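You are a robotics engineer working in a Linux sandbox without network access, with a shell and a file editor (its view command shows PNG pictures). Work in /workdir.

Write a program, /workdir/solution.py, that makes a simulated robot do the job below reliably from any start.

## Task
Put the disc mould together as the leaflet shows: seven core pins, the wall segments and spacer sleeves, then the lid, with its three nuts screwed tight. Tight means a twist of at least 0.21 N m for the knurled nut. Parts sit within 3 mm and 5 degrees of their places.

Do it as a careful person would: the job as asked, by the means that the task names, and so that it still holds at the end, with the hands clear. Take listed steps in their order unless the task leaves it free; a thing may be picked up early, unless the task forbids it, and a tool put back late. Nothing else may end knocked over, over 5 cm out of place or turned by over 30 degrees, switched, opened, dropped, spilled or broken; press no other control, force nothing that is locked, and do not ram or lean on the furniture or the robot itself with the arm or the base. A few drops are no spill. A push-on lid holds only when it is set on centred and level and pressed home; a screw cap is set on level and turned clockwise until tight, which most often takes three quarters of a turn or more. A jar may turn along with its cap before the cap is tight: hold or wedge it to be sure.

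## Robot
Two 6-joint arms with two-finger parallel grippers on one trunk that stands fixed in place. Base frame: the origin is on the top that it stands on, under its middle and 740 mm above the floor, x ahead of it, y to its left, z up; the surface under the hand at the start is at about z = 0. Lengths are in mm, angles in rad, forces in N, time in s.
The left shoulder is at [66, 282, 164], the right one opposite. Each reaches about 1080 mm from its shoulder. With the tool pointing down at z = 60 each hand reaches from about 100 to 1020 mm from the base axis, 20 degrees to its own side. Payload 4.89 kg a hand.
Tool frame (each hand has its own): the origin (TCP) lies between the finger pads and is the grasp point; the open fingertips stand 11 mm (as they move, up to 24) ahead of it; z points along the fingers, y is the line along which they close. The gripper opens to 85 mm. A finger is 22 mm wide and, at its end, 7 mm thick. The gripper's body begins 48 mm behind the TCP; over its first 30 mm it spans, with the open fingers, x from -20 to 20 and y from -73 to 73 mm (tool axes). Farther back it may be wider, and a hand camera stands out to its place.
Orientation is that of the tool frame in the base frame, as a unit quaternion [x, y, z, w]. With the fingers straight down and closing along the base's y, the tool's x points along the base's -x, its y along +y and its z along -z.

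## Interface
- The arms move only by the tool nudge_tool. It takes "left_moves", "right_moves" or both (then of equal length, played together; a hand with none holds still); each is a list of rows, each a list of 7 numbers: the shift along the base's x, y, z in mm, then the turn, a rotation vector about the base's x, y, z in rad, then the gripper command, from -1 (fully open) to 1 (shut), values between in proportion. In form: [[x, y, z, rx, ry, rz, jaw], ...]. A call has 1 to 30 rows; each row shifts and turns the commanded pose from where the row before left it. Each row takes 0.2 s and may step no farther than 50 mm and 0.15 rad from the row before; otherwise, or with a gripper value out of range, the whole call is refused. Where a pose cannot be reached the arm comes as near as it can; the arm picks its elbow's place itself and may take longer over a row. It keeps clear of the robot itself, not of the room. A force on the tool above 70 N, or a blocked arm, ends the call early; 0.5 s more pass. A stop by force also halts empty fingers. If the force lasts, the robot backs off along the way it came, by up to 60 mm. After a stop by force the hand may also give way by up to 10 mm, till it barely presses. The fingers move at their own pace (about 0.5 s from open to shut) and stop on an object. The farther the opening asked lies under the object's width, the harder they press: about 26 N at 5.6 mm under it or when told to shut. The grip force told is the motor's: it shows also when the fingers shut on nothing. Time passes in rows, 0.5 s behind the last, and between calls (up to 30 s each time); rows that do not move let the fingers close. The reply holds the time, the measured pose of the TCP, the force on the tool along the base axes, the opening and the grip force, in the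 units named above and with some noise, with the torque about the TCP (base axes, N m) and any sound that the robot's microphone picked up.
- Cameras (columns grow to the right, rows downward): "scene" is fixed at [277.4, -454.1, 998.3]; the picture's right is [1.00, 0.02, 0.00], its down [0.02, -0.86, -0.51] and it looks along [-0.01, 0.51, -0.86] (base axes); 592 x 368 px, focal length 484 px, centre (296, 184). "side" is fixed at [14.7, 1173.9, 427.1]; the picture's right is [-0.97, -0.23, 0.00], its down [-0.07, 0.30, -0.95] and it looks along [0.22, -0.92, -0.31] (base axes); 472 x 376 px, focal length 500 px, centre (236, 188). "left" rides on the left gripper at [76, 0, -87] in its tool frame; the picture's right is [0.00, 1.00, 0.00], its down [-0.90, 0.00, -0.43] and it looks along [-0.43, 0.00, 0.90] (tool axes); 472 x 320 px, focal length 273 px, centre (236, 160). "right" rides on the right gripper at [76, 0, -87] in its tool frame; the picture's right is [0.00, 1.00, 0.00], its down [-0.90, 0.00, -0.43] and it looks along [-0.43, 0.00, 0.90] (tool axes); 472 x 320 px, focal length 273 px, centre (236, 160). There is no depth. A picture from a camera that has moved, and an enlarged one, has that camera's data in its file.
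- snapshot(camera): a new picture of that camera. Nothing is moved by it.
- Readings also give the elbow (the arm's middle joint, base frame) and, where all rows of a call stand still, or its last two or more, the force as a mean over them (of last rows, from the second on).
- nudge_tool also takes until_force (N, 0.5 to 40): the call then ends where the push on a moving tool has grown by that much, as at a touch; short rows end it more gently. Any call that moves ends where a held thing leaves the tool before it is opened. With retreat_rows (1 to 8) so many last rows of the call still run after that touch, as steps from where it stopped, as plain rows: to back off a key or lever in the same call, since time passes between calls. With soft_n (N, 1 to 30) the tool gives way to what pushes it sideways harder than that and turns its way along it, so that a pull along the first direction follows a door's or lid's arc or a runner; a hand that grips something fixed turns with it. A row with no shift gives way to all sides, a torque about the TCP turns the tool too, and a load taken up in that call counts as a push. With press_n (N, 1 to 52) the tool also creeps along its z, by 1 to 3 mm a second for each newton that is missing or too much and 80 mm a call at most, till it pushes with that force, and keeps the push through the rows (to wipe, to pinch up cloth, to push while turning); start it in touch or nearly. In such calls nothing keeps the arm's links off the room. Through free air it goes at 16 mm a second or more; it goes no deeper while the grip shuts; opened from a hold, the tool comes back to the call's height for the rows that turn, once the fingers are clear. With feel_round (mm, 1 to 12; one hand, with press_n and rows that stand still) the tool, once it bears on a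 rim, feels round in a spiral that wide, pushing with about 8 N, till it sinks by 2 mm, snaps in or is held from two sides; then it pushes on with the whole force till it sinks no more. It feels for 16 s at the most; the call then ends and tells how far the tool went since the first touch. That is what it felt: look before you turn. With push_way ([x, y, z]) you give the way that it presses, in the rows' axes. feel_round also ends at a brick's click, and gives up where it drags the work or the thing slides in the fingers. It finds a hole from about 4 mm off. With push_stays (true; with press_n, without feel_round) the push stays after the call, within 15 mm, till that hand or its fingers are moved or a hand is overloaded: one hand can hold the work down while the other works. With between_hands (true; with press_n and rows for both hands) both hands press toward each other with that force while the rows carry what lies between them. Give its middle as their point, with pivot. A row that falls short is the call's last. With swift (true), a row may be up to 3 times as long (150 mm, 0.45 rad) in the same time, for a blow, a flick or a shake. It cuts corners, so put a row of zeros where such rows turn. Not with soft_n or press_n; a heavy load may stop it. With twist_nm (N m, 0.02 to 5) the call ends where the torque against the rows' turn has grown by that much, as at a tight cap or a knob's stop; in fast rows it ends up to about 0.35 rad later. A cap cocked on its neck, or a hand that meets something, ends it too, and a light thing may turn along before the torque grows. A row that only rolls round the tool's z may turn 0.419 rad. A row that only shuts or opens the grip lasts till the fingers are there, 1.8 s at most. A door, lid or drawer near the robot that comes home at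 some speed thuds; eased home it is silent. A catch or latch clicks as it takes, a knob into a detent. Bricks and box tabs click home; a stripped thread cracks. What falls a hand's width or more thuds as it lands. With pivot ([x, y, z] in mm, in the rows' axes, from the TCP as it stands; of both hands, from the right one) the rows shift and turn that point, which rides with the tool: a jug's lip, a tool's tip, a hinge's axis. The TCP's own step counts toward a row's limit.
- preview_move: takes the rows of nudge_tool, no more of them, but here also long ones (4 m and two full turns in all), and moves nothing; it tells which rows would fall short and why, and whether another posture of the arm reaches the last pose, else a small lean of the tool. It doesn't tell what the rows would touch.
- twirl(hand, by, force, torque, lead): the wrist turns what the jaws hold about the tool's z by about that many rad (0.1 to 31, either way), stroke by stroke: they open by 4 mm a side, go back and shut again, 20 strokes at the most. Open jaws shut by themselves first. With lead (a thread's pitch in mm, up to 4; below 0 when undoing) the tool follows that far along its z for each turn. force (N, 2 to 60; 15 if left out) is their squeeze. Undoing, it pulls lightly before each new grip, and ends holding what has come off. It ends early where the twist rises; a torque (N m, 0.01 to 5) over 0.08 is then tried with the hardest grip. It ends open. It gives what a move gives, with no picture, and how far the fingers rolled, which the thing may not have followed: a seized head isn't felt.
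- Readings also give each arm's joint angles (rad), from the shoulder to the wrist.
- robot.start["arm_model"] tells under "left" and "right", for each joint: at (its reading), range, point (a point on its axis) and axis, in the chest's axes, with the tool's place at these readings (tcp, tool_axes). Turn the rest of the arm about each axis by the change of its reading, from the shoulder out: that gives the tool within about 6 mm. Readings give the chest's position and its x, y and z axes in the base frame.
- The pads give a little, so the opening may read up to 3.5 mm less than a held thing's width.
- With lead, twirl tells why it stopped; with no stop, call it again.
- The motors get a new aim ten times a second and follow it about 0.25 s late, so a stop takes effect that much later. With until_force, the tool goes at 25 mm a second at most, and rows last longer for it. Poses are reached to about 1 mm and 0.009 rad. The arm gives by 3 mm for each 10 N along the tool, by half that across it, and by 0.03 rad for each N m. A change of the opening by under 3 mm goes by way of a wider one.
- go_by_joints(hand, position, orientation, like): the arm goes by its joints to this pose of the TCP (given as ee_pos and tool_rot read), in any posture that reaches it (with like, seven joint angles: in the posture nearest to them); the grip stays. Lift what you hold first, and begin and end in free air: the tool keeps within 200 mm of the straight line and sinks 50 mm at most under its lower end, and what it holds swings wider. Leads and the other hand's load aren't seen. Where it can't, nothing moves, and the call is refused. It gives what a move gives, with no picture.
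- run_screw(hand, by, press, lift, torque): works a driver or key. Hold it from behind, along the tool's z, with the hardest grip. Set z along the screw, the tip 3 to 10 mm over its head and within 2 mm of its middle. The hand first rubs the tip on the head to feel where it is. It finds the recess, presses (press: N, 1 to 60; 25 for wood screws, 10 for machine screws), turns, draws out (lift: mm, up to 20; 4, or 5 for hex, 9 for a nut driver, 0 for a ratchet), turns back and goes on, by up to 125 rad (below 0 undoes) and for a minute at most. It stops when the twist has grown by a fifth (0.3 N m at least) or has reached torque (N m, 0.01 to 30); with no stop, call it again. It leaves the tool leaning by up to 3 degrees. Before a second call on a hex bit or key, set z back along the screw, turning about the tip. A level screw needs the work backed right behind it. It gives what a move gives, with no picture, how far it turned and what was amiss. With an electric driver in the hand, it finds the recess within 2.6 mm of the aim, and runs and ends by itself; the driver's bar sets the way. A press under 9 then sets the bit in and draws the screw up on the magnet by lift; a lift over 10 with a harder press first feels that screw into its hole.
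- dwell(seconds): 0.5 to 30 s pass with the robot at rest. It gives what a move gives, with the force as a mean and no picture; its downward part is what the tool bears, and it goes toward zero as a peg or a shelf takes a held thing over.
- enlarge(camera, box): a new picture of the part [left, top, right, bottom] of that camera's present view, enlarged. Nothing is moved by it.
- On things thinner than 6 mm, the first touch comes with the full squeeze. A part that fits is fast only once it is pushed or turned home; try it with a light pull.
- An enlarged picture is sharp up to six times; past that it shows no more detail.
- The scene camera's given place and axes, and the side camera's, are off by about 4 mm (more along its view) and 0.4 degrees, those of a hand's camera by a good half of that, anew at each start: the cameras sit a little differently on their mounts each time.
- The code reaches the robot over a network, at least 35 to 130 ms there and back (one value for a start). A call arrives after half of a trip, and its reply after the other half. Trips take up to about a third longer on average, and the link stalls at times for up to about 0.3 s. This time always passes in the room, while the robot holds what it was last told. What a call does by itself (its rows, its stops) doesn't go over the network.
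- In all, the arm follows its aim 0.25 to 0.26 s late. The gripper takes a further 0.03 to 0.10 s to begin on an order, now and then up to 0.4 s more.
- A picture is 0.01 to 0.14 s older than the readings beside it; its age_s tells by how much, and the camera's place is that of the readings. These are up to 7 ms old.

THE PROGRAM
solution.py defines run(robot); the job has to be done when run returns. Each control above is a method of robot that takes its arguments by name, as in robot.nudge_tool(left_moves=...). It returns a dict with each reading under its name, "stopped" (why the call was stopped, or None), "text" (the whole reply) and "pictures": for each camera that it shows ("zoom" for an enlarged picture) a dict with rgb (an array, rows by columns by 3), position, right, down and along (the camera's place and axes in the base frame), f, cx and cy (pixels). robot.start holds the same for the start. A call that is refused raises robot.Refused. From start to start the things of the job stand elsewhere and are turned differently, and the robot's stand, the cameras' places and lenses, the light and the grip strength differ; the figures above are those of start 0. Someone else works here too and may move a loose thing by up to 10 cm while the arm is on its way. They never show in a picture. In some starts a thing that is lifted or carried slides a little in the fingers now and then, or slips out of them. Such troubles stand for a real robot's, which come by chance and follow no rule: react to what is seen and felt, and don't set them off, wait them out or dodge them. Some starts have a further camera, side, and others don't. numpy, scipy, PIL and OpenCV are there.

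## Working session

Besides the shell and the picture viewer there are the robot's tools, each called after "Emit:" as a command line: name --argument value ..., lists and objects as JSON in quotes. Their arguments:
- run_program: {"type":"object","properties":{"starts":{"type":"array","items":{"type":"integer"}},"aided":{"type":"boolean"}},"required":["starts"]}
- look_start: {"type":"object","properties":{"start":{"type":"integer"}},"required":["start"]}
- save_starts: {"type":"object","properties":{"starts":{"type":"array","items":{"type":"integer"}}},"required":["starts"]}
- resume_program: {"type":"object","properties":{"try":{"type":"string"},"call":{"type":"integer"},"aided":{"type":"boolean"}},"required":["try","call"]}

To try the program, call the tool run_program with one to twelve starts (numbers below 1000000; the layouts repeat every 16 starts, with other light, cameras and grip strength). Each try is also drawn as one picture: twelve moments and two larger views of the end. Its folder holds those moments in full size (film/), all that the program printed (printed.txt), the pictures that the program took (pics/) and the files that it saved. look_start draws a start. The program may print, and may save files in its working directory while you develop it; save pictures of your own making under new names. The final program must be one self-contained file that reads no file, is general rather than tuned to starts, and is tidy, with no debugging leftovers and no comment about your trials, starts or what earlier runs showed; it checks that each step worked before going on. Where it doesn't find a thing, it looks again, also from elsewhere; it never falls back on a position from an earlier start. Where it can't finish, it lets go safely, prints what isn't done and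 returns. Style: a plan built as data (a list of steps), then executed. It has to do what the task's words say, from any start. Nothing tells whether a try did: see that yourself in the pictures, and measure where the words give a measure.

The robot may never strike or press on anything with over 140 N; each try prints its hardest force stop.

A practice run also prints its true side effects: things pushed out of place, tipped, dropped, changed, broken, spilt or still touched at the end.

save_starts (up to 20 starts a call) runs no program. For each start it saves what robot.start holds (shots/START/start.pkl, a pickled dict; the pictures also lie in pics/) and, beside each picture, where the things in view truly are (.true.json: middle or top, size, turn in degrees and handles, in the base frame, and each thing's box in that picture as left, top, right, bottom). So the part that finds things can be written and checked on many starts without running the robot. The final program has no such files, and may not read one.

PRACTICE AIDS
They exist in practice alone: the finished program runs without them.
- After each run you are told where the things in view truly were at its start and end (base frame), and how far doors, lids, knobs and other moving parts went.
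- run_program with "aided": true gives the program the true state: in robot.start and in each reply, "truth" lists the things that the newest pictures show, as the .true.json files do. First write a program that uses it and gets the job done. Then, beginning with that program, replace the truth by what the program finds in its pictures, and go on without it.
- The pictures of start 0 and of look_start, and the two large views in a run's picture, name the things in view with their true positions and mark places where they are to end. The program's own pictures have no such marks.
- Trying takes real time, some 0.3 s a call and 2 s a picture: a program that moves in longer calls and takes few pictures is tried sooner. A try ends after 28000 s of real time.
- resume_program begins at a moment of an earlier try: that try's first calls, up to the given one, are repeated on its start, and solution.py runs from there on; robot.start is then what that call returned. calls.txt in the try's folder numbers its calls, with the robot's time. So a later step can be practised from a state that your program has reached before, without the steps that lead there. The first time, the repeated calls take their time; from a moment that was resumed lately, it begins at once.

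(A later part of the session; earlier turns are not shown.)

View /tmp/a.png

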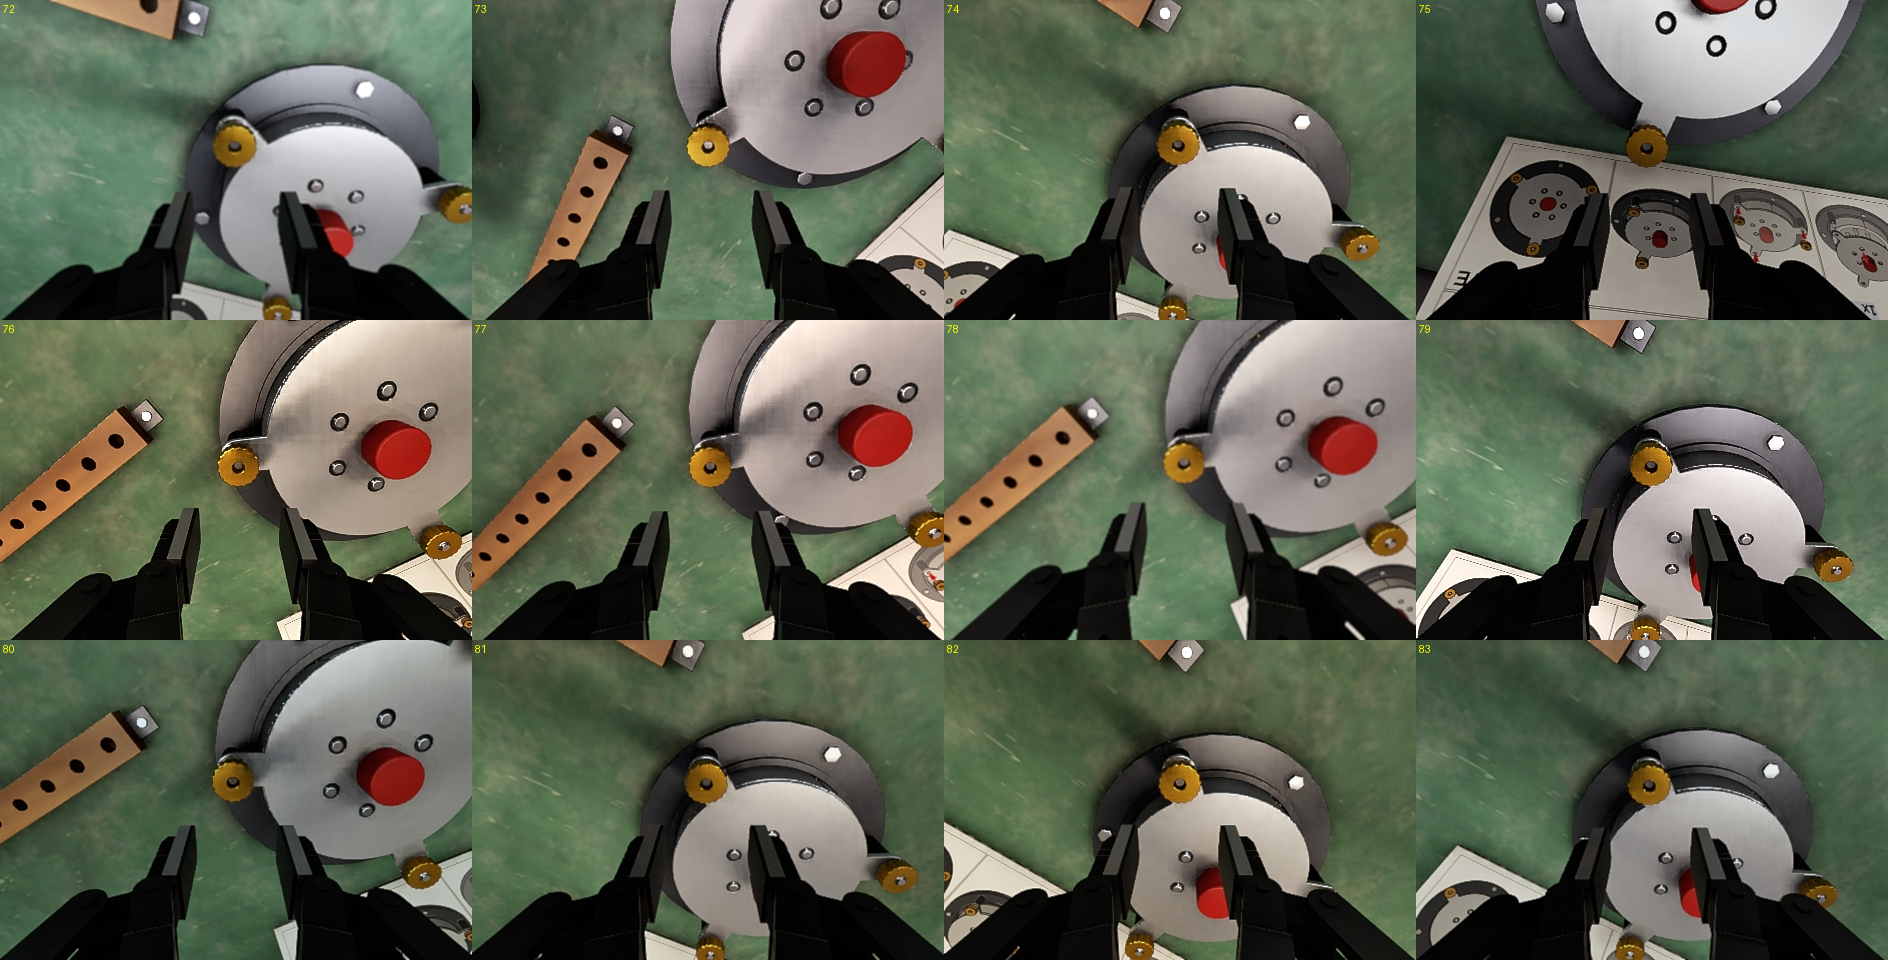

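View /tmp/b.png

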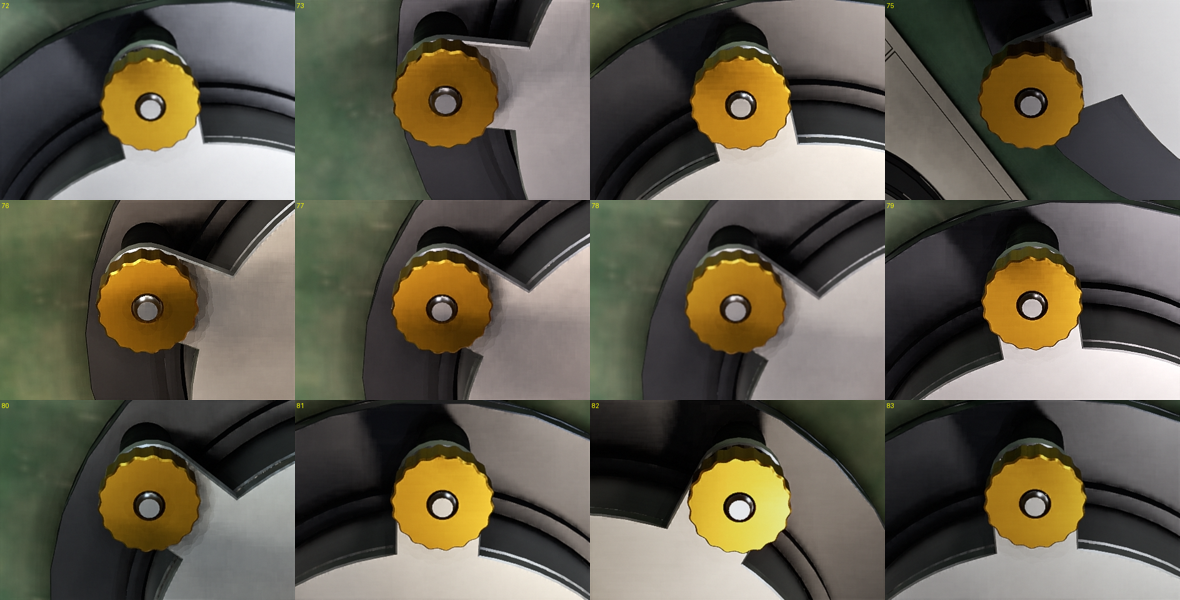

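```bash
cd /workdir; cat runs/029_start79/printed.txt; grep -n -i -B6 -A3 "refus\|farther" runs/029_start79/calls.txt | cut -c1-400 | head -60; ls src; cat dev/build.sh
```

```text
fit segment 3: a segment slipped out of the left hand
fit segment 3: row 1 steps farther than a row can; nothing moved
nut 1 is down and holds a twist of 0.33 N m
nut 2 is down and holds a twist of 0.33 N m
nut 3 is down and holds a twist of 0.33 N m
The mould is together and its nuts are tight.
00_head.py
10_kin.py
20_room.py
25_view.py
30_arm.py
40_find.py
50_fit.py
55_hunt.py
60_grasp.py
70_job.py
#!/bin/bash
# dev/build.sh            -> final solution.py
# dev/build.sh x.py ...   -> src + the given dev files
cd /workdir; cat src/*.py "$@" > solution.py; python -m py_compile solution.py
```

```bash
cd /workdir; cat src/30_arm.py; cat src/00_head.py
```

```text
# ---------------------------------------------------------------- moving an arm

ROW_SHIFT, ROW_TURN, ROWS_A_CALL = 46.0, 0.138, 30
TRAVEL_GAP = 25.0
BODY_GAP, FOREARM_GAP = 7.0, 38.0                # more than the fingers need
OWN_GAP, OTHER_GAP, TRUNK_GAP = 18.0, 22.0, 4.0  # nearer than this the robot refuses to go


def row_size(A, B):
    return max(length(B[:3, 3] - A[:3, 3]) / ROW_SHIFT, length(turn_between(A, B)) / ROW_TURN)


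def eased(leg, pace=1.0):
    """Poses for the rows along leg(share), as runs that each start and end gently."""
    shares = np.linspace(0, 1, 25)
    poses = [leg(share) for share in shares]
    covered = np.cumsum([0] + [row_size(A, B) + 1e-9 for A, B in zip(poses, poses[1:])])
    marks = np.linspace(0, covered[-1], int(covered[-1] / (23 * pace)) + 2)
    runs = []
    for start, end in zip(marks, marks[1:]):
        steps = np.zeros(0)
        while steps.sum() < end - start:
            rank = np.arange(len(steps) + 1)
            steps = np.minimum(0.15 + 0.25 * np.minimum(rank, rank[::-1]), pace)
        reached = start + np.cumsum(steps) * (end - start) / steps.sum()
        runs.append([leg(share) for share in np.interp(reached, covered, shares)])
    return runs


class Arm:
    """One arm with its gripper. `aim` mirrors the robot's commanded pose, `pose` is the measured one."""

    def __init__(self, robot, name, room):
        self.robot, self.name, self.room = robot, name, room
        self.kinematics = Kinematics(robot.start["arm_model"][name]["point"][0], robot.start["chest position"][2])
        self.other = None
        self.held, self.in_hand, self.grip_width = None, None, 0.0
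        self.opening = FULL_OPENING
        self.camera_fix = np.eye(4)
        self.reading_error = np.eye(4)
        self.read(robot.start)
        self.aim = self.pose

    def read(self, reply):
        self.pose = pose(reply[f"{self.name}_ee_pos"], Rotation.from_quat(reply[f"{self.name}_tool_rot"]).as_matrix())
        self.force = np.array(reply[f"{self.name}_contact_force"])
        self.width = reply[f"{self.name}_width"]

    # ---- what is in the way

    def outline(self, T=None):
        """The whole arm as capsules."""
        T = self.aim if T is None else T
        hand = [(apply(T, a), apply(T, b), radius) for a, b, radius in HAND_CAPSULES]
        return self.kinematics.links(T, strict=False) + hand

    def robot_gap(self, T, hand, other_at=None):
        """The free space between this arm and the rest of the robot, beyond what the robot insists on."""
        links = self.kinematics.links(T)
        if links is None:
            return -np.inf
        moving = np.vstack([hand, capsule_spheres(links[2:])])
        return min(own_clearance(links, hand) - OWN_GAP,
                   (to_capsules(moving[:, :3], TRUNK) - moving[:, 3]).min() - TRUNK_GAP,
                   (to_capsules(moving[:, :3], self.other.outline(other_at)) - moving[:, 3]).min() - OTHER_GAP)

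    def room_gap(self, T, opening, room):
        """The free space between the room and the arm from the elbow on."""
        links = self.kinematics.links(T)
        if links is None:
            return -np.inf
        forearm = capsule_spheres(links[5:6], 7) + (0, 0, 0, FOREARM_GAP - BODY_GAP)
        spheres = np.vstack([apply_to_spheres(T, hand_spheres(opening)), capsule_spheres(links[6:]), forearm])
        return (room.gaps(spheres) - BODY_GAP * (spheres[:, 3] > 12)).min()

    def travel_gap(self, T):
        opening = round(max(self.width, self.opening))
        load = apply_to_spheres(T @ self.in_hand, BULK[self.held.kind]) if self.held else np.zeros((0, 4))
        hand = np.vstack([apply_to_spheres(T, hand_spheres(opening)), load])
        return min(self.robot_gap(T, hand), self.room_gap(T, opening, self.room), *self.room.gaps(load))

    # ---- finding a way

    def leg(self, a, b):
        return lambda share: self.kinematics.tool(a + share * (b - a))

    def detours(self, start, goal):
        """Lists of stances to pass through, the plain ones first."""
        def moved(stance, radius=np.inf, height=-np.inf):
            return np.r_[stance[0], min(stance[1], radius), max(stance[2], height), stance[3:]]

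        yield []
        for radius in (np.inf, 560, 450):
            for height in (110, 135, 160, 200, 260, 330, 400):
                yield [moved(start, height=height), moved(goal, height=height)]
                yield [moved(start, radius, height), moved(goal, radius, height)]
        dice = np.random.default_rng(0)
        for _ in range(150):
            ends = [end + dice.normal(size=6) * (0.15, 70, 0, 0.15, 0.15, 0.3) for end in (start, goal)]
            yield [moved(end, dice.uniform(450, 900), dice.uniform(100, 420)) for end in ends]

    def find_way(self, goal):
        """Legs from the aim to the goal that keep clear; near their ends they may be as close as the ends are."""
        ends = [(T, self.travel_gap(T) - 2) for T in (self.aim, goal)]
        first, last = self.kinematics.stance(self.aim), self.kinematics.stance(goal)

        def clear(T):
            return self.travel_gap(T) >= min([TRAVEL_GAP] + [gap + 5 * row_size(T, end) for end, gap in ends])

        refusals = 0
        for stances in self.detours(first, last) if ends[1][1] > -5 else ():
            stances = [first, *stances, last]
            legs = [self.leg(a, b) for a, b in zip(stances, stances[1:]) if np.abs(a - b).max() > 1e-6]
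            poses = [leg(share) for leg in legs for share in np.linspace(0, 1, int(2.5 * row_size(leg(0), leg(1))) + 3)]
            if all(clear(T) for offset in (4, 0, 2, 6, 1, 3, 5, 7) for T in poses[offset::8]):
                if not poses or self.reaches(poses[::-(len(poses) // 25 + 1)][::-1]):
                    return legs
                refusals += 1
                if refusals > 3:
                    break
        raise NoWay(f"no clear way for the {self.name} arm")

    def rows(self, poses):
        jaw = 1 - 2 * self.opening / FULL_OPENING
        return {f"{self.name}_moves": [[*map(float, np.r_[B[:3, 3] - A[:3, 3], turn_between(A, B)]), jaw]
                                       for A, B in zip([self.aim, *poses], poses)]}

    def reaches(self, poses):
        """Ask the robot whether it can go through these poses."""
        return "fall short" not in self.robot.preview_move(**self.rows(poses))["text"]

    # ---- moving

    def send(self, poses, **options):
        """Run one call through these poses; True if a touch that was asked for ended it."""
        reply = self.robot.nudge_tool(**self.rows(poses), **options)
        self.read(reply)
        stopped = reply["stopped"] or ""
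        self.aim = self.pose if stopped or "press_n" in options else poses[-1]
        touched = "as much as was asked" in stopped or "feel_round" in options
        if self.held and ("left the tool" in stopped or self.width < self.grip_width - 6):
            part, self.held = self.held, None
            part.pose = shifted(part.pose, (self.pose[:3, 3] - part.middle) * (1, 1, 0))
            raise Lost(part, f"slipped out of the {self.name} hand")
        if stopped and not touched and "left the tool" not in stopped:
            raise Blocked(f"the {self.name} arm was stopped: {stopped}")
        return touched

    def follow(self, legs, pace=1.0):
        poses = []
        for run in (run for leg in legs for run in eased(leg, pace)):
            if len(poses) + len(run) > ROWS_A_CALL:
                self.send(poses)
                poses = []
            poses = poses + run
        if poses:
            self.send(poses)
        if length(self.pose[:3, 3] - self.aim[:3, 3]) > 8 or length(turn_between(self.pose, self.aim)) > 0.06:
            raise Trouble(f"the {self.name} arm fell short")

    def travel(self, goal):
        self.follow(self.find_way(goal))

    def slide(self, goal, pace=0.5):
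        """Go in a straight line."""
        start = self.aim
        self.follow([lambda share: between(start, goal, share)], pace)

    def slide_to_first(self, goals, pace=0.5):
        """Go in a straight line to the first of these poses that is free and in reach, if any is."""
        for goal in goals:
            if self.travel_gap(goal) > 0 and self.reaches([between(self.aim, goal, 0.5), goal]):
                self.slide(goal, pace)
                return True
        return False

    @property
    def tool(self):
        """The tool's measured pose, in the terms of the last picture."""
        return inverse(self.reading_error) @ self.pose

    def corrected(self, T):
        """The aim that should bring the tool to a nearby pose T, given how far it is off its aim now."""
        return self.aim @ inverse(self.tool) @ T

    def creep(self, goal, force, step=5.0):
        """Go slowly in a straight line; True if a touch ended it."""
        count = int(np.clip(np.ceil(length(goal[:3, 3] - self.aim[:3, 3]) / step), 1, ROWS_A_CALL))
        return self.send([between(self.aim, goal, (i + 1) / count) for i in range(count)], until_force=force)

    def feel_in(self, force):
        """Feel round for the opening under the held part, and press the part down into it."""
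        self.send([self.aim] * 2, press_n=force, feel_round=5, push_way=[0, 0, -1])

    def twirl(self, **how):
        """Turn what is between the fingers; True if the twist rose to the torque asked for."""
        reply = self.robot.twirl(hand=self.name, **how)
        self.read(reply)
        self.aim, self.opening = self.pose, round(self.width)
        return "torque asked for" in (reply["stopped"] or "")

    def set_opening(self, opening):
        if opening != self.opening:
            self.opening = opening
            self.send([self.aim])

    # ---- looking

    def view(self, points=None):
        """A picture from the hand's camera, enlarged on the given points if there are any."""
        camera = self.robot.start["pictures"][self.name]
        if points is None:
            picture = self.robot.snapshot(camera=self.name)["pictures"][self.name]
        else:
            whole = View(camera, self.pose @ CAMERA_MOUNT @ self.camera_fix)
            picture = self.robot.enlarge(camera=self.name, box=whole.box_around(points))["pictures"]["zoom"]
        tool = camera_pose(picture) @ inverse(CAMERA_MOUNT)
        self.reading_error = self.pose @ inverse(tool)
        return View(picture, camera_pose(picture) @ self.camera_fix, tool, self.width,
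                    self.outline()[:-len(HAND_CAPSULES)] + self.other.outline() + TRUNK)

    def viewpoint(self, target, distance, roll, lean=0.0, off_axis=25 * DEG):
        """A pose from which the camera sees a point, `off_axis` from the fingers' direction."""
        bearing = self.kinematics.stance(pose(target, tool_down()))[0]
        axes = tool_down(bearing - roll, lean)
        ahead = CAMERA_MOUNT[:3, 3] + distance * np.array([-np.sin(off_axis), 0, np.cos(off_axis)])
        return pose(target - axes @ ahead, axes)
"""Assemble the disc mould: core pins, wall segments, spacer sleeves, lid, knurled nuts.

Lengths are in mm and angles in rad; a pose is a 4 x 4 matrix in the base frame.
A part's own frame has its origin in the middle of its foot and z along its axis;
for a wall segment the origin is the centre of its arc and x points to its middle.
"""
from contextlib import suppress
from dataclasses import dataclass, field, replace
from functools import cached_property, lru_cache
from itertools import chain, islice, product
from typing import NamedTuple

import cv2
import numpy as np
from scipy import fft, ndimage
from scipy.optimize import least_squares
from scipy.spatial.transform import Rotation

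DEG = np.pi / 180
UP = np.array([0.0, 0.0, 1.0])

# The mould's base, in a frame whose x points from its middle to a stud.
PLATE_R, PLATE_TOP = 130.0, 14.0
DISC_R, DISC_TOP = 74.2, 26.3
RING_R, RING_TOP = (91.0, 97.0), 22.0
HOLE_PITCH, HOLE_R, HOLE_FLOOR = 38.0, 6.8, 4.0
HOLE_ANGLES = np.arange(30, 390, 60) * DEG
STUD_PITCH, STUD_R, STUD_TOP = 113.0, 4.0, 74.0
STUD_ANGLES = np.array([0, 120, 240]) * DEG
BOLT_PITCH, BOLT_TOP = 115.0, 19.0

# The parts.
PIN_R, PIN_LENGTH, PIN_FLAT_R, PIN_TAPER = 5.9, 54.0, 3.9, 3.0
WALL_R, WALL_HEIGHT, WALL_HALF_ARC = (76.0, 90.0), 36.0, 59.3 * DEG
WALL_FOOT_R, WALL_FOOT_HALF_ARC, WALL_BEVEL_HEIGHT = (77.3, 88.7), 56.1 * DEG, 12.0
SLEEVE_R, SLEEVE_HEIGHT, SLEEVE_BORE_R = 9.8, 36.0, 5.4
LID_R, LID_THICK, EAR_R, EAR_HOLE_R, LID_HOLE_R = 89.7, 6.0, 13.5, 5.1, 6.8
KNOB_R, KNOB_TOP = 18.5, 38.0
NUT_R, NUT_HEIGHT, NUT_BORE_R, NUT_LEAD = 15.3, 16.0, 4.6, 1.25
NUT_COLLAR_R, NUT_COLLAR_HEIGHT = 9.0, 6.0
GRIP_WIDTH = {"pin": 12.0, "segment": 15.0, "sleeve": 20.0, "lid": 37.3, "nut": 30.2}
SMALL_PARTS, TWO_ENDED = ("pin", "sleeve", "nut"), ("pin", "sleeve")
LID_SEAT = PLATE_TOP + WALL_HEIGHT
NUT_SEAT = LID_SEAT + LID_THICK
NUT_ON_THREAD = 64.5

# The pin rack and the leaflet's stand.
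RACK_HALF, RACK_TOP, RACK_PITCH, RACK_FLOOR = (135.0, 19.5), 20.0, 38.0, 5.0
RACK_TABS = (157.0, 11.0)
LEAFLET_HALF_WIDTH, LEAFLET_DEPTH, LEAFLET_TOP = 211.0, 193.0, 265.0


class Trouble(Exception):
    """Something did not go as planned; the step may be tried again."""


class NoWay(Trouble):
    """The arm cannot get there; nothing has moved."""


class Blocked(Trouble):
    """The arm has met something that it did not expect."""


class Lost(Trouble):
    """A part is not where it should be."""

    def __init__(self, part, how):
        super().__init__(f"a {part.kind} {how}")
        self.part = part


class Gone(Trouble):
    """A part is nowhere on the bench; another try is of no use."""


# ---------------------------------------------------------------- geometry

def pose(position=(0, 0, 0), rotation=np.eye(3)):
    T = np.eye(4)
    T[:3, :3], T[:3, 3] = rotation, position
    return T


def turn(vector):
    return Rotation.from_rotvec(vector).as_matrix()


def flat_pose(x, y, z=0.0, yaw=0.0):
    return pose((x, y, z), turn(UP * yaw))


def shifted(T, offset):
    return pose(T[:3, 3] + offset, T[:3, :3])


def inverse(T):
    return pose(-T[:3, :3].T @ T[:3, 3], T[:3, :3].T)


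def apply(T, points):
    return np.asarray(points, float) @ T[:3, :3].T + T[:3, 3]


def apply_to_spheres(T, spheres):
    return np.c_[apply(T, spheres[:, :3]), spheres[:, 3]]


def spheres_at(points, radius):
    return np.c_[points, np.full(len(points), radius)]


def between(A, B, share):
    return pose(A[:3, 3] + share * (B[:3, 3] - A[:3, 3]), turn(share * turn_between(A, B)) @ A[:3, :3])


def turn_between(A, B):
    """The rotation vector, in base axes, that takes pose A's axes to pose B's."""
    return Rotation.from_matrix(B[:3, :3] @ A[:3, :3].T).as_rotvec()


def yaw_of(T):
    return np.arctan2(T[1, 0], T[0, 0])


def tilt_of(T):
    return np.arccos(np.clip(T[2, 2], -1, 1))


def heading_of(T):
    """The direction in which a pose's z leans."""
    return np.arctan2(T[1, 2], T[0, 2])


def wrap(angle, period=2 * np.pi):
    return (angle + period / 2) % period - period / 2


def polar(radius, angle, z=0.0):
    angle = np.asarray(angle, float)
    return np.stack(np.broadcast_arrays(radius * np.cos(angle), radius * np.sin(angle), z), -1)


def around(count):
    return np.arange(count) * 2 * np.pi / count


def length(vectors):
    return np.linalg.norm(vectors, axis=-1)


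def unit(vectors):
    return vectors / np.maximum(length(vectors), 1e-9)[..., None]


def grid(xs, ys, zs):
    return np.stack(np.meshgrid(xs, ys, zs, indexing="ij"), -1).reshape(-1, 3)


def tool_down(yaw=0.0, lean=0.0):
    """Tool axes with the fingers down; a positive lean points them away from the camera."""
    return turn(UP * yaw) @ turn((0, -lean, 0)) @ np.diag([-1.0, 1.0, -1.0])


def from_outside(*gaps):
    """Signed distance to a solid, from the signed distances to its mutually square faces."""
    gaps = np.stack(np.broadcast_arrays(*gaps), -1)
    return length(np.maximum(gaps, 0)) + np.minimum(gaps.max(-1), 0)


def to_cylinder(p, radius, foot, top, centre=(0.0, 0.0)):
    across = np.hypot(p[..., 0] - centre[0], p[..., 1] - centre[1])
    return from_outside(across - radius, np.maximum(foot - p[..., 2], p[..., 2] - top))


def to_box(p, low, high):
    return from_outside(*(np.maximum(low[i] - p[..., i], p[..., i] - high[i]) for i in range(3)))


def to_capsule(p, start, end, radius):
    axis = end - start
    share = np.clip((p - start) @ axis / max(axis @ axis, 1e-9), 0, 1)
    return length(p - start - share[..., None] * axis) - radius
```

```bash
cd /workdir; sed -n 1,420p src/70_job.py
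```

```text
# ---------------------------------------------------------------- the job

STOCK = {"leaflet": 1, "mould": 1, "rack": 1, "lid": 1, "segment": 3, "nut": 3, "sleeve": 3, "pin": 7}
LEAST_SCORE = {"leaflet": 0.78, "mould": 0.84, "rack": 0.72, "lid": 0.65, "segment": 0.74, "nut": 0.66, "sleeve": 0.68}
# The share of its edges that must bear out a part near a known pose, and one on its seat.
LEAST_SUPPORT, SEATED_SUPPORT = 0.42, 0.6
SEATS = {"pin": [pose(hole + UP * HOLE_FLOOR) for hole in HOLES],
         "segment": [flat_pose(0, 0, PLATE_TOP, angle) for angle in STUD_ANGLES],
         "sleeve": [pose(stud + UP * PLATE_TOP) for stud in STUDS],
         "lid": [pose(UP * LID_SEAT)],
         "nut": [pose(stud + UP * NUT_ON_THREAD) for stud in STUDS]}
# How far over its seat a part first meets the mould.
ENTRY = {"pin": DISC_TOP - HOLE_FLOOR, "segment": WALL_HEIGHT, "sleeve": STUD_TOP - PLATE_TOP,
         "lid": STUD_TOP - LID_SEAT, "nut": STUD_TOP - NUT_ON_THREAD}
SEATING_FORCE = {"pin": 8, "segment": 10, "sleeve": 8, "lid": 10, "nut": 5}
# A part that feels, or looks, no higher than this over its seat is on it.
FEELS_SEATED = {"pin": 6.0, "segment": 4.0, "sleeve": 6.0, "lid": 3.0, "nut": 3.0}
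LOOKS_SEATED = {**FEELS_SEATED, "segment": 2.5}
# N m. A nut is run down until it bears, then tried with each twist until the pads hold one; 0.21 is asked for.
BEARING_TWIST, TIGHT_TWISTS = 0.15, (0.33, 0.26, 0.235)
# Survey stations for the left arm, mirrored for the right: x, y, z, yaw, lean.
STATIONS = [(330, 90, 480, 90, -10), (330, 300, 480, 90, -10), (330, 510, 480, 90, -10),
            (380, 560, 420, 170, 0), (380, 150, 420, 170, 0)]
MORE_STATIONS = [(520, 300, 440, 20, 0), (520, 620, 440, 20, 0), (200, 720, 400, 230, 0), (200, 120, 400, 130, 0)]
# Places where a small part does not stand out, each in the frame of the thing that it is on or against.
NOOKS = {"mould": [np.zeros(3), *polar(90, around(6))], "rack": grid([-95, 0, 95], [0], [0]),
         "leaflet": grid([-30], [-150, -50, 50, 150], [0])}
# Views of the disc for calibration: distance, roll, lean, how far aside the disc is.
DISC_VIEWS = [(270, -130, 0, 50), (185, -65, 0, 0), (190, 0, -20, 0), (185, 65, 0, 0), (270, 130, 0, -50)]


class Job:
    def __init__(self, robot):
        self.robot = robot
        self.room = Room(find_wall(robot.start["pictures"]["scene"]) - 15, [Thing("unseen", np.eye(4))])
        self.arms = left, right = [Arm(robot, name, self.room) for name in ("left", "right")]
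        left.other, right.other = right, left
        self.active = right
        self.grasp = None
        self.lost = None
        self.mould_poses = {}
        self.survey_views = []

    def use(self, arm, park=PARKS[0]):
        """Make room for one arm by parking the other."""
        if row_size(arm.other.aim, park_pose(arm.other, park)) > 0.2:
            arm.other.travel(park_pose(arm.other, park))
        self.active = arm

    def seat(self, arm, kind, slot):
        """A part's place, by the mould's pose as this arm's own camera measured it."""
        return self.mould_poses[arm] @ SEATS[kind][slot]

    # ---- finding

    def tour(self, arm, poses, points=None):
        """A picture from each of these poses that the arm can get to."""
        self.use(arm)
        arm.opening = FULL_OPENING
        for T in poses:
            with suppress(NoWay):
                arm.travel(T)
                yield arm, arm.view(points)

    def stations_around(self, arm, point, distance):
        """Free poses from which to see a point, one from each of three sides where there is room."""
        stations = []
        for side in (-120, 0, 120):
            poses = (arm.viewpoint(point, distance, (side + aside) * DEG, lean * DEG)
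                     for lean in (10, -10) for aside in (0, -35, 35))
            stations += islice((T for T in poses if pose_cost(arm, PARKS[0], self.room, T, FULL_OPENING, 0) < 1), 1)
        return stations

    def look_around(self, point, distance, points=None):
        arm = max((self.active, self.active.other), key=lambda arm: len(self.stations_around(arm, point, distance)))
        return list(self.tour(arm, self.stations_around(arm, point, distance), points))

    def survey(self, stations):
        views = []
        for arm in (self.active, self.active.other):
            side = -arm.kinematics.side
            views += self.tour(arm, [pose((x, side * y, z), tool_down(side * yaw * DEG, lean * DEG))
                                     for x, y, z, yaw, lean in stations])
        return views

    def missing(self):
        return [kind for kind, count in STOCK.items() if len(self.room.all(kind)) < count]

    def identify(self, views):
        """Add to the room those missing things that the views show standing."""
        views = [replace(view, camera=view.tool @ CAMERA_MOUNT @ arm.camera_fix) for arm, view in views]
        if self.room.bench is None:
            self.room.bench = Maps(views).bench()
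        for kind in STOCK:
            if kind in self.missing() and kind != "pin":
                maps = Maps(views, self.room.without(*self.room.all("unseen")).things)
                for score, thing in maps.find(kind, STOCK[kind] - len(self.room.all(kind)), self.room.bench):
                    if score > LEAST_SCORE[kind]:
                        self.room.things.append(thing)
                        if kind == "rack":
                            self.room.things += [Thing("pin", thing.pose @ pose((RACK_PITCH * i, 0, RACK_FLOOR)))
                                                 for i in range(-3, 4)]

    def find_everything(self):
        """Look over the whole bench."""
        for arm in self.arms:
            if arm.aim[2, 3] < 375:
                arm.slide(shifted(arm.aim, UP * (380 - arm.aim[2, 3])), 1)
        for stations in (STATIONS, MORE_STATIONS):
            self.survey_views += self.survey(stations)
            self.room.things[:] = self.room.all("unseen")
            self.identify(self.survey_views)
            if not self.missing():
                break
        if {"leaflet", "mould", "rack"} & set(self.missing()):
            raise Trouble(f"did not find: {', '.join(self.missing())}")
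        self.room.forget(*self.room.all("unseen"))

    def calibrate(self):
        """Measure the mould closely with each hand's camera, and with it that camera's mount."""
        mould = self.room.all("mould")[0]
        middle = apply(mould.pose, UP * DISC_TOP)
        for arm in (self.active, self.active.other):
            self.use(arm)
            arm.camera_fix, views = np.eye(4), []
            for distance, roll, lean, aside in DISC_VIEWS:
                T = arm.viewpoint(middle, distance, roll * DEG, lean * DEG)
                with suppress(NoWay):
                    arm.travel(shifted(T, aside * T[:3, 1]))
                    views.append(arm.view(middle + polar(DISC_R + 14, around(8))))
            if len(views) < 3:
                raise Trouble(f"the {arm.name} arm cannot look at the mould")
            arm.camera_fix, self.mould_poses[arm], support = fit_camera(views, mould, self.room)
            if support < 0.5:
                raise Trouble(f"the {arm.name} camera does not show the mould's disc clearly")
            mould.pose = self.mould_poses[arm]
        self.room.things[:] = [mould] + self.room.all("leaflet")
        self.identify(self.survey_views)

    def spots(self, views, kind, near, scope):
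        """The likeliest points at which wide views show a part, favouring those within `scope` of a point."""
        if not views:
            return []
        known = [replace(thing, kind="rack tabs") if (kind, thing.kind) == ("pin", "rack") else thing
                 for thing in self.room.things]
        maps = Maps([view for _, view in views], known)
        if kind in SMALL_PARTS:
            spots = [(score, point) for score, point in maps.spots(kind, self.room.bench)
                     if point[2] < 40 or self.room.to_things(point[None])[0] < 50]
        else:
            spots = [(score, thing.middle) for score, thing in maps.find(kind, 3, self.room.bench)]
        spots.sort(key=lambda spot: -spot[0] / (1 + (length((spot[1] - near)[:2]) / scope) ** 2))
        return [point for _, point in spots[:3]]

    def leads(self, kind, near):
        """Points to look at closely for a missing part: where it was last, what stands out around there,
        what stands out on the whole bench, and the nooks."""
        yield near
        yield from self.spots(self.look_around(np.r_[near[:2], 10], 380), kind, near, 100)
        yield from self.spots(self.survey(STATIONS + MORE_STATIONS), kind, near, 600)
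        nooks = [apply(thing.pose, nook) for thing in self.room.all(*NOOKS) for nook in NOOKS[thing.kind]]
        yield from sorted(nooks, key=lambda nook: length(nook - near))

    def search(self, kind, near):
        """Follow the leads until a missing part is found, and add it to the room as it lies."""
        size, tried = hunt_size(kind), []
        for lead in self.leads(kind, near):
            point = np.r_[lead[:2], 25]
            if all(length(point - other) > size.scope / 3 for other in tried):
                tried.append(point)
                region = point + size.scope * BALL if kind in SMALL_PARTS else None
                views = [view for _, view in self.look_around(point, size.distance, region)]
                T, support = Hunt(views, kind, self.room).best(point) if len(views) > 1 else (None, 0)
                if support > size.support:
                    self.room.things.append(Thing(kind, T, just_found=True))
                    self.check_way_up(self.room.things[-1])
                    return

    def check_way_up(self, part):
        """A segment goes in only on its foot, which shows by its bevelled ends: look at them closely."""
        if part.kind == "segment":
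            ends = apply(part.pose, polar(np.mean(WALL_R), np.array([-1, 1]) * WALL_FOOT_HALF_ARC, WALL_HEIGHT / 2))
            views = [view for end in ends for _, view in self.look_around(end, 220, end + 38 * BALL)]
            found, support = fit_way_up(views, part, self.room) if views else (None, 0)
            if support > LEAST_SUPPORT:
                part.pose, part.just_found = settled(part.kind, found, self.room), True

    def measure(self, arm, part):
        """Look closely at a loose part and correct its pose."""
        found, support = fit_resting(arm.view(surroundings(part.kind, part.pose)), part, self.room)
        if support > LEAST_SUPPORT:
            part.pose = found
        elif not part.just_found:
            raise Lost(part, "is not where it was seen")

    def measure_in_hand(self, arm):
        """Look at how the held part lies between the fingers; it may have slid down or tipped."""
        kind = arm.held.kind
        view = arm.view(surroundings(kind, arm.pose @ arm.in_hand))
        frame = pose(apply(view.tool, UP * 12), tool_down(np.arctan2(-view.tool[0, 1], view.tool[1, 1])))
        tip, spin = np.array({"segment": (2, 0.6), "lid": (1.5, 1.5)}.get(kind, (0.7, 0))) * DEG
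        found, support = fit_pose(view, kind, view.tool @ arm.in_hand, self.room, frame,
                                  (0.8, 0.4, 2, 0.3 * DEG, tip, spin),
                                  (span(4, 1), 0, span(8, 1) + 5, 0, span(6 * DEG, 2 * DEG), span(2 * spin, DEG)))
        if support > LEAST_SUPPORT:
            arm.in_hand = inverse(view.tool) @ found

    def is_seated(self, arm, part, seat):
        """Look at a part that was set on its seat; unless it is plainly down, look from other sides too."""
        free = 0.5 * DEG * (part.kind not in SMALL_PARTS)
        points, seen = surroundings(part.kind, shifted(seat, 6 * UP)), []
        more_views = self.tour(arm, self.stations_around(arm, points.mean(0), 220), points)
        for _, view in chain([(arm, arm.view(points))], more_views):
            found, support = fit_pose(view, part.kind, seat, self.room.without(part), seat,
                                      (0.5, 0.5, 12, free, free, free),
                                      (span(1, 1), span(1, 1), span(14, 1) + 10, 0, 0, 0))
            if support > SEATED_SUPPORT:
                seen.append(found[2, 3] - seat[2, 3])
                if np.median(seen) < LOOKS_SEATED[part.kind]:
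                    part.pose = seat
                    return True
        if not seen:
            raise Lost(part, "is not on its seat")
        part.pose = shifted(seat, UP * np.median(seen))
        return False

    # ---- handling

    def pick(self, part, goals):
        """Take a part up in a way that lets it be set down at one of the goals. False if there is none."""
        for grasp in islice(plan_grasps(self.arms, self.active, self.room, part, goals), 12):
            arm = grasp.arm
            with suppress(NoWay):
                self.use(arm, grasp.park)
                arm.opening = grasp.opening
                arm.travel(backed_off(grasp.tool(part.pose), STANDOFF))
                self.measure(arm, part)
                T = grasp.tool(part.pose)
                if (pose_cost(arm, grasp.park, self.room, T, grasp.opening, LIFT, part) < np.inf
                        and arm.reaches([backed_off(T, 40), T, shifted(T, UP * LIFT)])):
                    self.close_on(arm, T, part, grasp.width)
                    miss = inverse(arm.tool) @ T
                    miss = pose(miss[:3, 3] * (1, 0, 1), turn(turn_between(np.eye(4), miss) * (0, 1, 0)))
                    self.grasp, part.just_found = grasp, False
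                    arm.held, arm.in_hand, arm.grip_width = part, miss @ grasp.in_hand, grasp.width
                    self.room.forget(part)
                    if not arm.slide_to_first([shifted(arm.aim, UP * height) for height in (65, 45)], 0.4):
                        arm.slide(shifted(arm.aim, UP * LIFT), 0.4)
                    return True
        return False

    def close_on(self, arm, T, part, width):
        """Go in along the fingers and shut them; back out if they meet something or find nothing."""
        start, opening = arm.aim, arm.opening
        arm.slide(backed_off(T, 48), 0.3)
        touched = any(arm.creep(arm.corrected(backed_off(T, gap)), 6) for gap in (20, 0))
        if not touched or length(arm.tool[:3, 3] - T[:3, 3]) < 2:
            arm.set_opening(0)
            if abs(arm.width - width) < 2.5:
                return
            arm.set_opening(opening)
        arm.slide(start)
        raise Lost(part, "was not between the fingers")

    def carry_over(self, goals):
        """Carry the held part to above the handiest of the goals, and give that goal."""
        arm = self.active
        _, goal = best_goal(replace(self.grasp, in_hand=arm.in_hand), self.room, goals)
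        if goal is None:
            raise NoWay(f"no room to set the {arm.held.kind} down")
        arm.travel(shifted(goal @ inverse(arm.in_hand), UP * hover_height(goal)))
        return goal

    def lower(self, arm, goal):
        """Lower the held part onto its seat, feeling for the way in where it catches. True once it is there."""
        kind = arm.held.kind
        T = goal @ inverse(arm.in_hand)
        if not any(arm.creep(arm.corrected(shifted(T, UP * (ENTRY[kind] + gap))), 5) for gap in (9, 6, 3)):
            arm.creep(arm.corrected(shifted(T, -3 * UP)), SEATING_FORCE[kind], 3)
        if arm.tool[2, 3] - T[2, 3] > FEELS_SEATED[kind]:
            arm.feel_in(SEATING_FORCE[kind])
        return arm.tool[2, 3] - T[2, 3] < FEELS_SEATED[kind]

    def let_go(self, arm):
        """Open the fingers where the held part is, and back off."""
        part, arm.held = arm.held, None
        part.pose = settled(part.kind, arm.tool @ arm.in_hand, self.room)
        self.room.things.append(part)
        arm.set_opening(release_opening(arm.grip_width))
        arm.slide(backed_off(arm.aim, STANDOFF))

    def carry_to_rest(self):
        """Bring the held part to just over a free spot, and give the pose that it will have there, if any."""
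        arm = self.active
        for goals in resting_places((arm, arm.other), self.room, arm.held.kind):
            try:
                goal = self.carry_over(goals)
                arm.creep(shifted(goal @ inverse(arm.in_hand), 12 * UP), 5)
                return goal
            except NoWay:
                continue
            except Blocked:
                arm.slide(shifted(arm.aim, UP * STANDOFF))
        return None

    def put_down(self):
        """Set the held part down on a free spot or, failing that, on what is under it."""
        arm, part, goal = self.active, self.active.held, self.carry_to_rest()
        any(arm.creep(shifted(arm.aim, -45 * UP), 3, 1.5) for _ in range(10))
        self.let_go(arm)
        if goal is not None:
            part.pose = settled(part.kind, goal, self.room.without(part))

    def move_aside(self, part):
        """Move a part to a free spot, standing if that can be done. False if it cannot be taken."""
        arms = sorted(self.arms, key=lambda arm: length(arm.kinematics.foot - part.middle))
        if not any(self.pick(part, goals) for goals in resting_places(arms, self.room.without(part), part.kind)):
            return False
        self.put_down()
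        return True

    def fetch(self, kind, seat):
        """Take up a loose part for a seat. A fallen one is stood up first; where there is no way to
        take any, one of them, or else a neighbour, is moved to a free spot."""
        for _ in range(5):
            if not self.room.loose(kind):
                self.search(kind, seat[:3, 3])
            if not self.room.loose(kind):
                raise Gone(f"did not find a loose {kind}")
            parts = sorted(self.room.loose(kind), key=lambda part: length(part.middle - seat[:3, 3]))
            if any(self.move_aside(part) for part in parts if part.fallen):
                continue
            if any(self.pick(part, variants(kind, seat)) for part in parts if not part.fallen):
                return
            gaps = {other: other.distance(apply(parts[0].pose, BULK[kind][:, :3])).min()
                    for other in self.room.loose(*BULK) if other not in parts}
            neighbours = sorted((other for other in gaps if gaps[other] < 70), key=gaps.get)
            if not any(self.move_aside(part) for part in [part for part in parts if not part.fallen] + neighbours):
                break
        raise NoWay(f"found no way to take a {kind}")

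    def insert(self, kind, slot):
        """Fetch a part, lower it onto its seat, let go and see that it is there."""
        self.fetch(kind, self.seat(self.active, kind, slot))
        arm, part = self.active, self.active.held
        for _ in range(3):
            goal = self.carry_over(variants(kind, self.seat(arm, kind, slot)))
            self.measure_in_hand(arm)
            if self.lower(arm, goal):
                break
            arm.slide(shifted(arm.aim, UP * (ENTRY[kind] + 5)), 0.3)
        else:
            raise Trouble(f"the {kind} does not go in")
        self.let_go(arm)
        if not self.is_seated(arm, part, goal):
            self.check_way_up(part)
            raise Trouble(f"the {kind} stands off its seat")
        return part

    def occupant(self, kind, slot):
        """The part that is known to be on a seat, if any is."""
        points = BULK[kind][:, :3]
        for part, seat in product(self.room.all(kind), variants(kind, self.seat(self.active, kind, slot))):
            offsets = apply(part.pose, points) - apply(seat, points)
            aside = length(offsets[:, :2]).max()
            if (part.placed and aside < 10 or part.just_found and aside < (3.5 if kind in SMALL_PARTS else 1.5)) \
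                    and offsets[:, 2].max() < LOOKS_SEATED[kind]:
                return part
        return None

    def fit_part(self, kind, slot):
        """See to it that a part is on its seat."""
        part = self.occupant(kind, slot) or self.insert(kind, slot)
        part.placed = True
        return part

    def tighten(self, slot):
        """Run a nut down its stud and tighten it. One that bound on the way down is first turned back."""
        nut, arm = self.fit_part("nut", slot), self.active
        seat = self.mould_poses[arm] @ pose(STUDS[slot] + UP * NUT_SEAT)
        bearing = arm.kinematics.stance(pose(seat[:3, 3], tool_down()))[0]
        hold = Hold(seat[:3, 3], bearing, nut.pose[2, 3] + FINGER_LEVEL["nut"] + 1, GRIP_WIDTH["nut"])
        T = hold.tool(0)
        self.use(arm)
        arm.opening = release_opening(hold.width)
        arm.travel(backed_off(T, STANDOFF))
        arm.view()
        self.close_on(arm, T, nut, hold.width)
        if nut.bound:
            arm.twirl(by=-2 * np.pi, lead=-NUT_LEAD)
        bears = any(arm.twirl(by=31, lead=NUT_LEAD, torque=BEARING_TWIST) for _ in range(4))
        twist = next((twist for twist in TIGHT_TWISTS if bears and arm.twirl(by=1.5, torque=twist)), None)
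        arm.slide(backed_off(arm.aim, STANDOFF))
        down = self.is_seated(arm, nut, seat)
        nut.bound = bool(twist) and not down
        if not (twist and down):
            raise Trouble("the nut is not tight on the lid")
        print(f"nut {slot + 1} is down and holds a twist of {twist} N m")

    def recover(self):
        """After trouble: put down what is held, draw back, and find what was lost."""
        arm = self.active
        if arm.held:
            self.put_down()
        elif arm.aim[2, 3] < 130:
            arm.slide_to_first([backed_off(arm.aim, STANDOFF), shifted(arm.aim, UP * STANDOFF),
                                backed_off(arm.aim, 40)])
        if self.lost:
            part, self.lost = self.lost, None
            self.room.forget(part)
            self.search(part.kind, part.middle)

    def withdraw(self):
        """Take the hands clear of the work."""
        self.lost = None
        self.recover()
        self.active.travel(park_pose(self.active, PARKS[0]))
```

```bash
cd /workdir; sed -n '421,$p' src/70_job.py; ls runs/029_start79; head -5 runs/029_start79/calls.txt | cut -c1-300; wc -l runs/029_start79/calls.txt
```

```text
@dataclass
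class Step:
    aim: str
    action: callable
    arguments: tuple = ()
    tries: int = 10


PLAN = [Step("find the parts", Job.find_everything, tries=2),
        Step("measure the mould", Job.calibrate, tries=2),
        *(Step(f"fit {kind} {slot + 1}", Job.fit_part, (kind, slot))
          for kind in ("pin", "segment", "sleeve", "lid") for slot in range(STOCK[kind])),
        *(step for slot in range(STOCK["nut"]) for step in (Step(f"put nut {slot + 1} on", Job.fit_part, ("nut", slot)),
                                                            Step(f"tighten nut {slot + 1}", Job.tighten, (slot,))))]
WITHDRAW = Step("take the hands clear", Job.withdraw, tries=3)


def carry_out(job, step):
    """Try a step until it has worked; False if it has not."""
    for attempt in range(step.tries):
        try:
            if attempt:
                job.recover()
            step.action(job, *step.arguments)
            return True
        except (Trouble, job.robot.Refused) as trouble:
            print(f"{step.aim}: {trouble}")
            if isinstance(trouble, Lost):
                job.lost = trouble.part
            if isinstance(trouble, Gone):
                break
    return False


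def run(robot):
    job = Job(robot)
    steps = list(PLAN)
    while steps and carry_out(job, steps[0]):
        steps.pop(0)
    if not carry_out(job, WITHDRAW):
        steps.append(WITHDRAW)
    if steps:
        print("Not done: " + ", ".join(step.aim for step in steps))
    else:
        print("The mould is together and its nuts are tight.")
calls.txt
film
film.png
pics
printed.txt
solution.py
1 1.4 s nudge_tool
2 2.9 s nudge_tool
3 3.1 s preview_move
4 8.3 s nudge_tool
5 13.5 s nudge_tool
543 runs/029_start79/calls.txt
```

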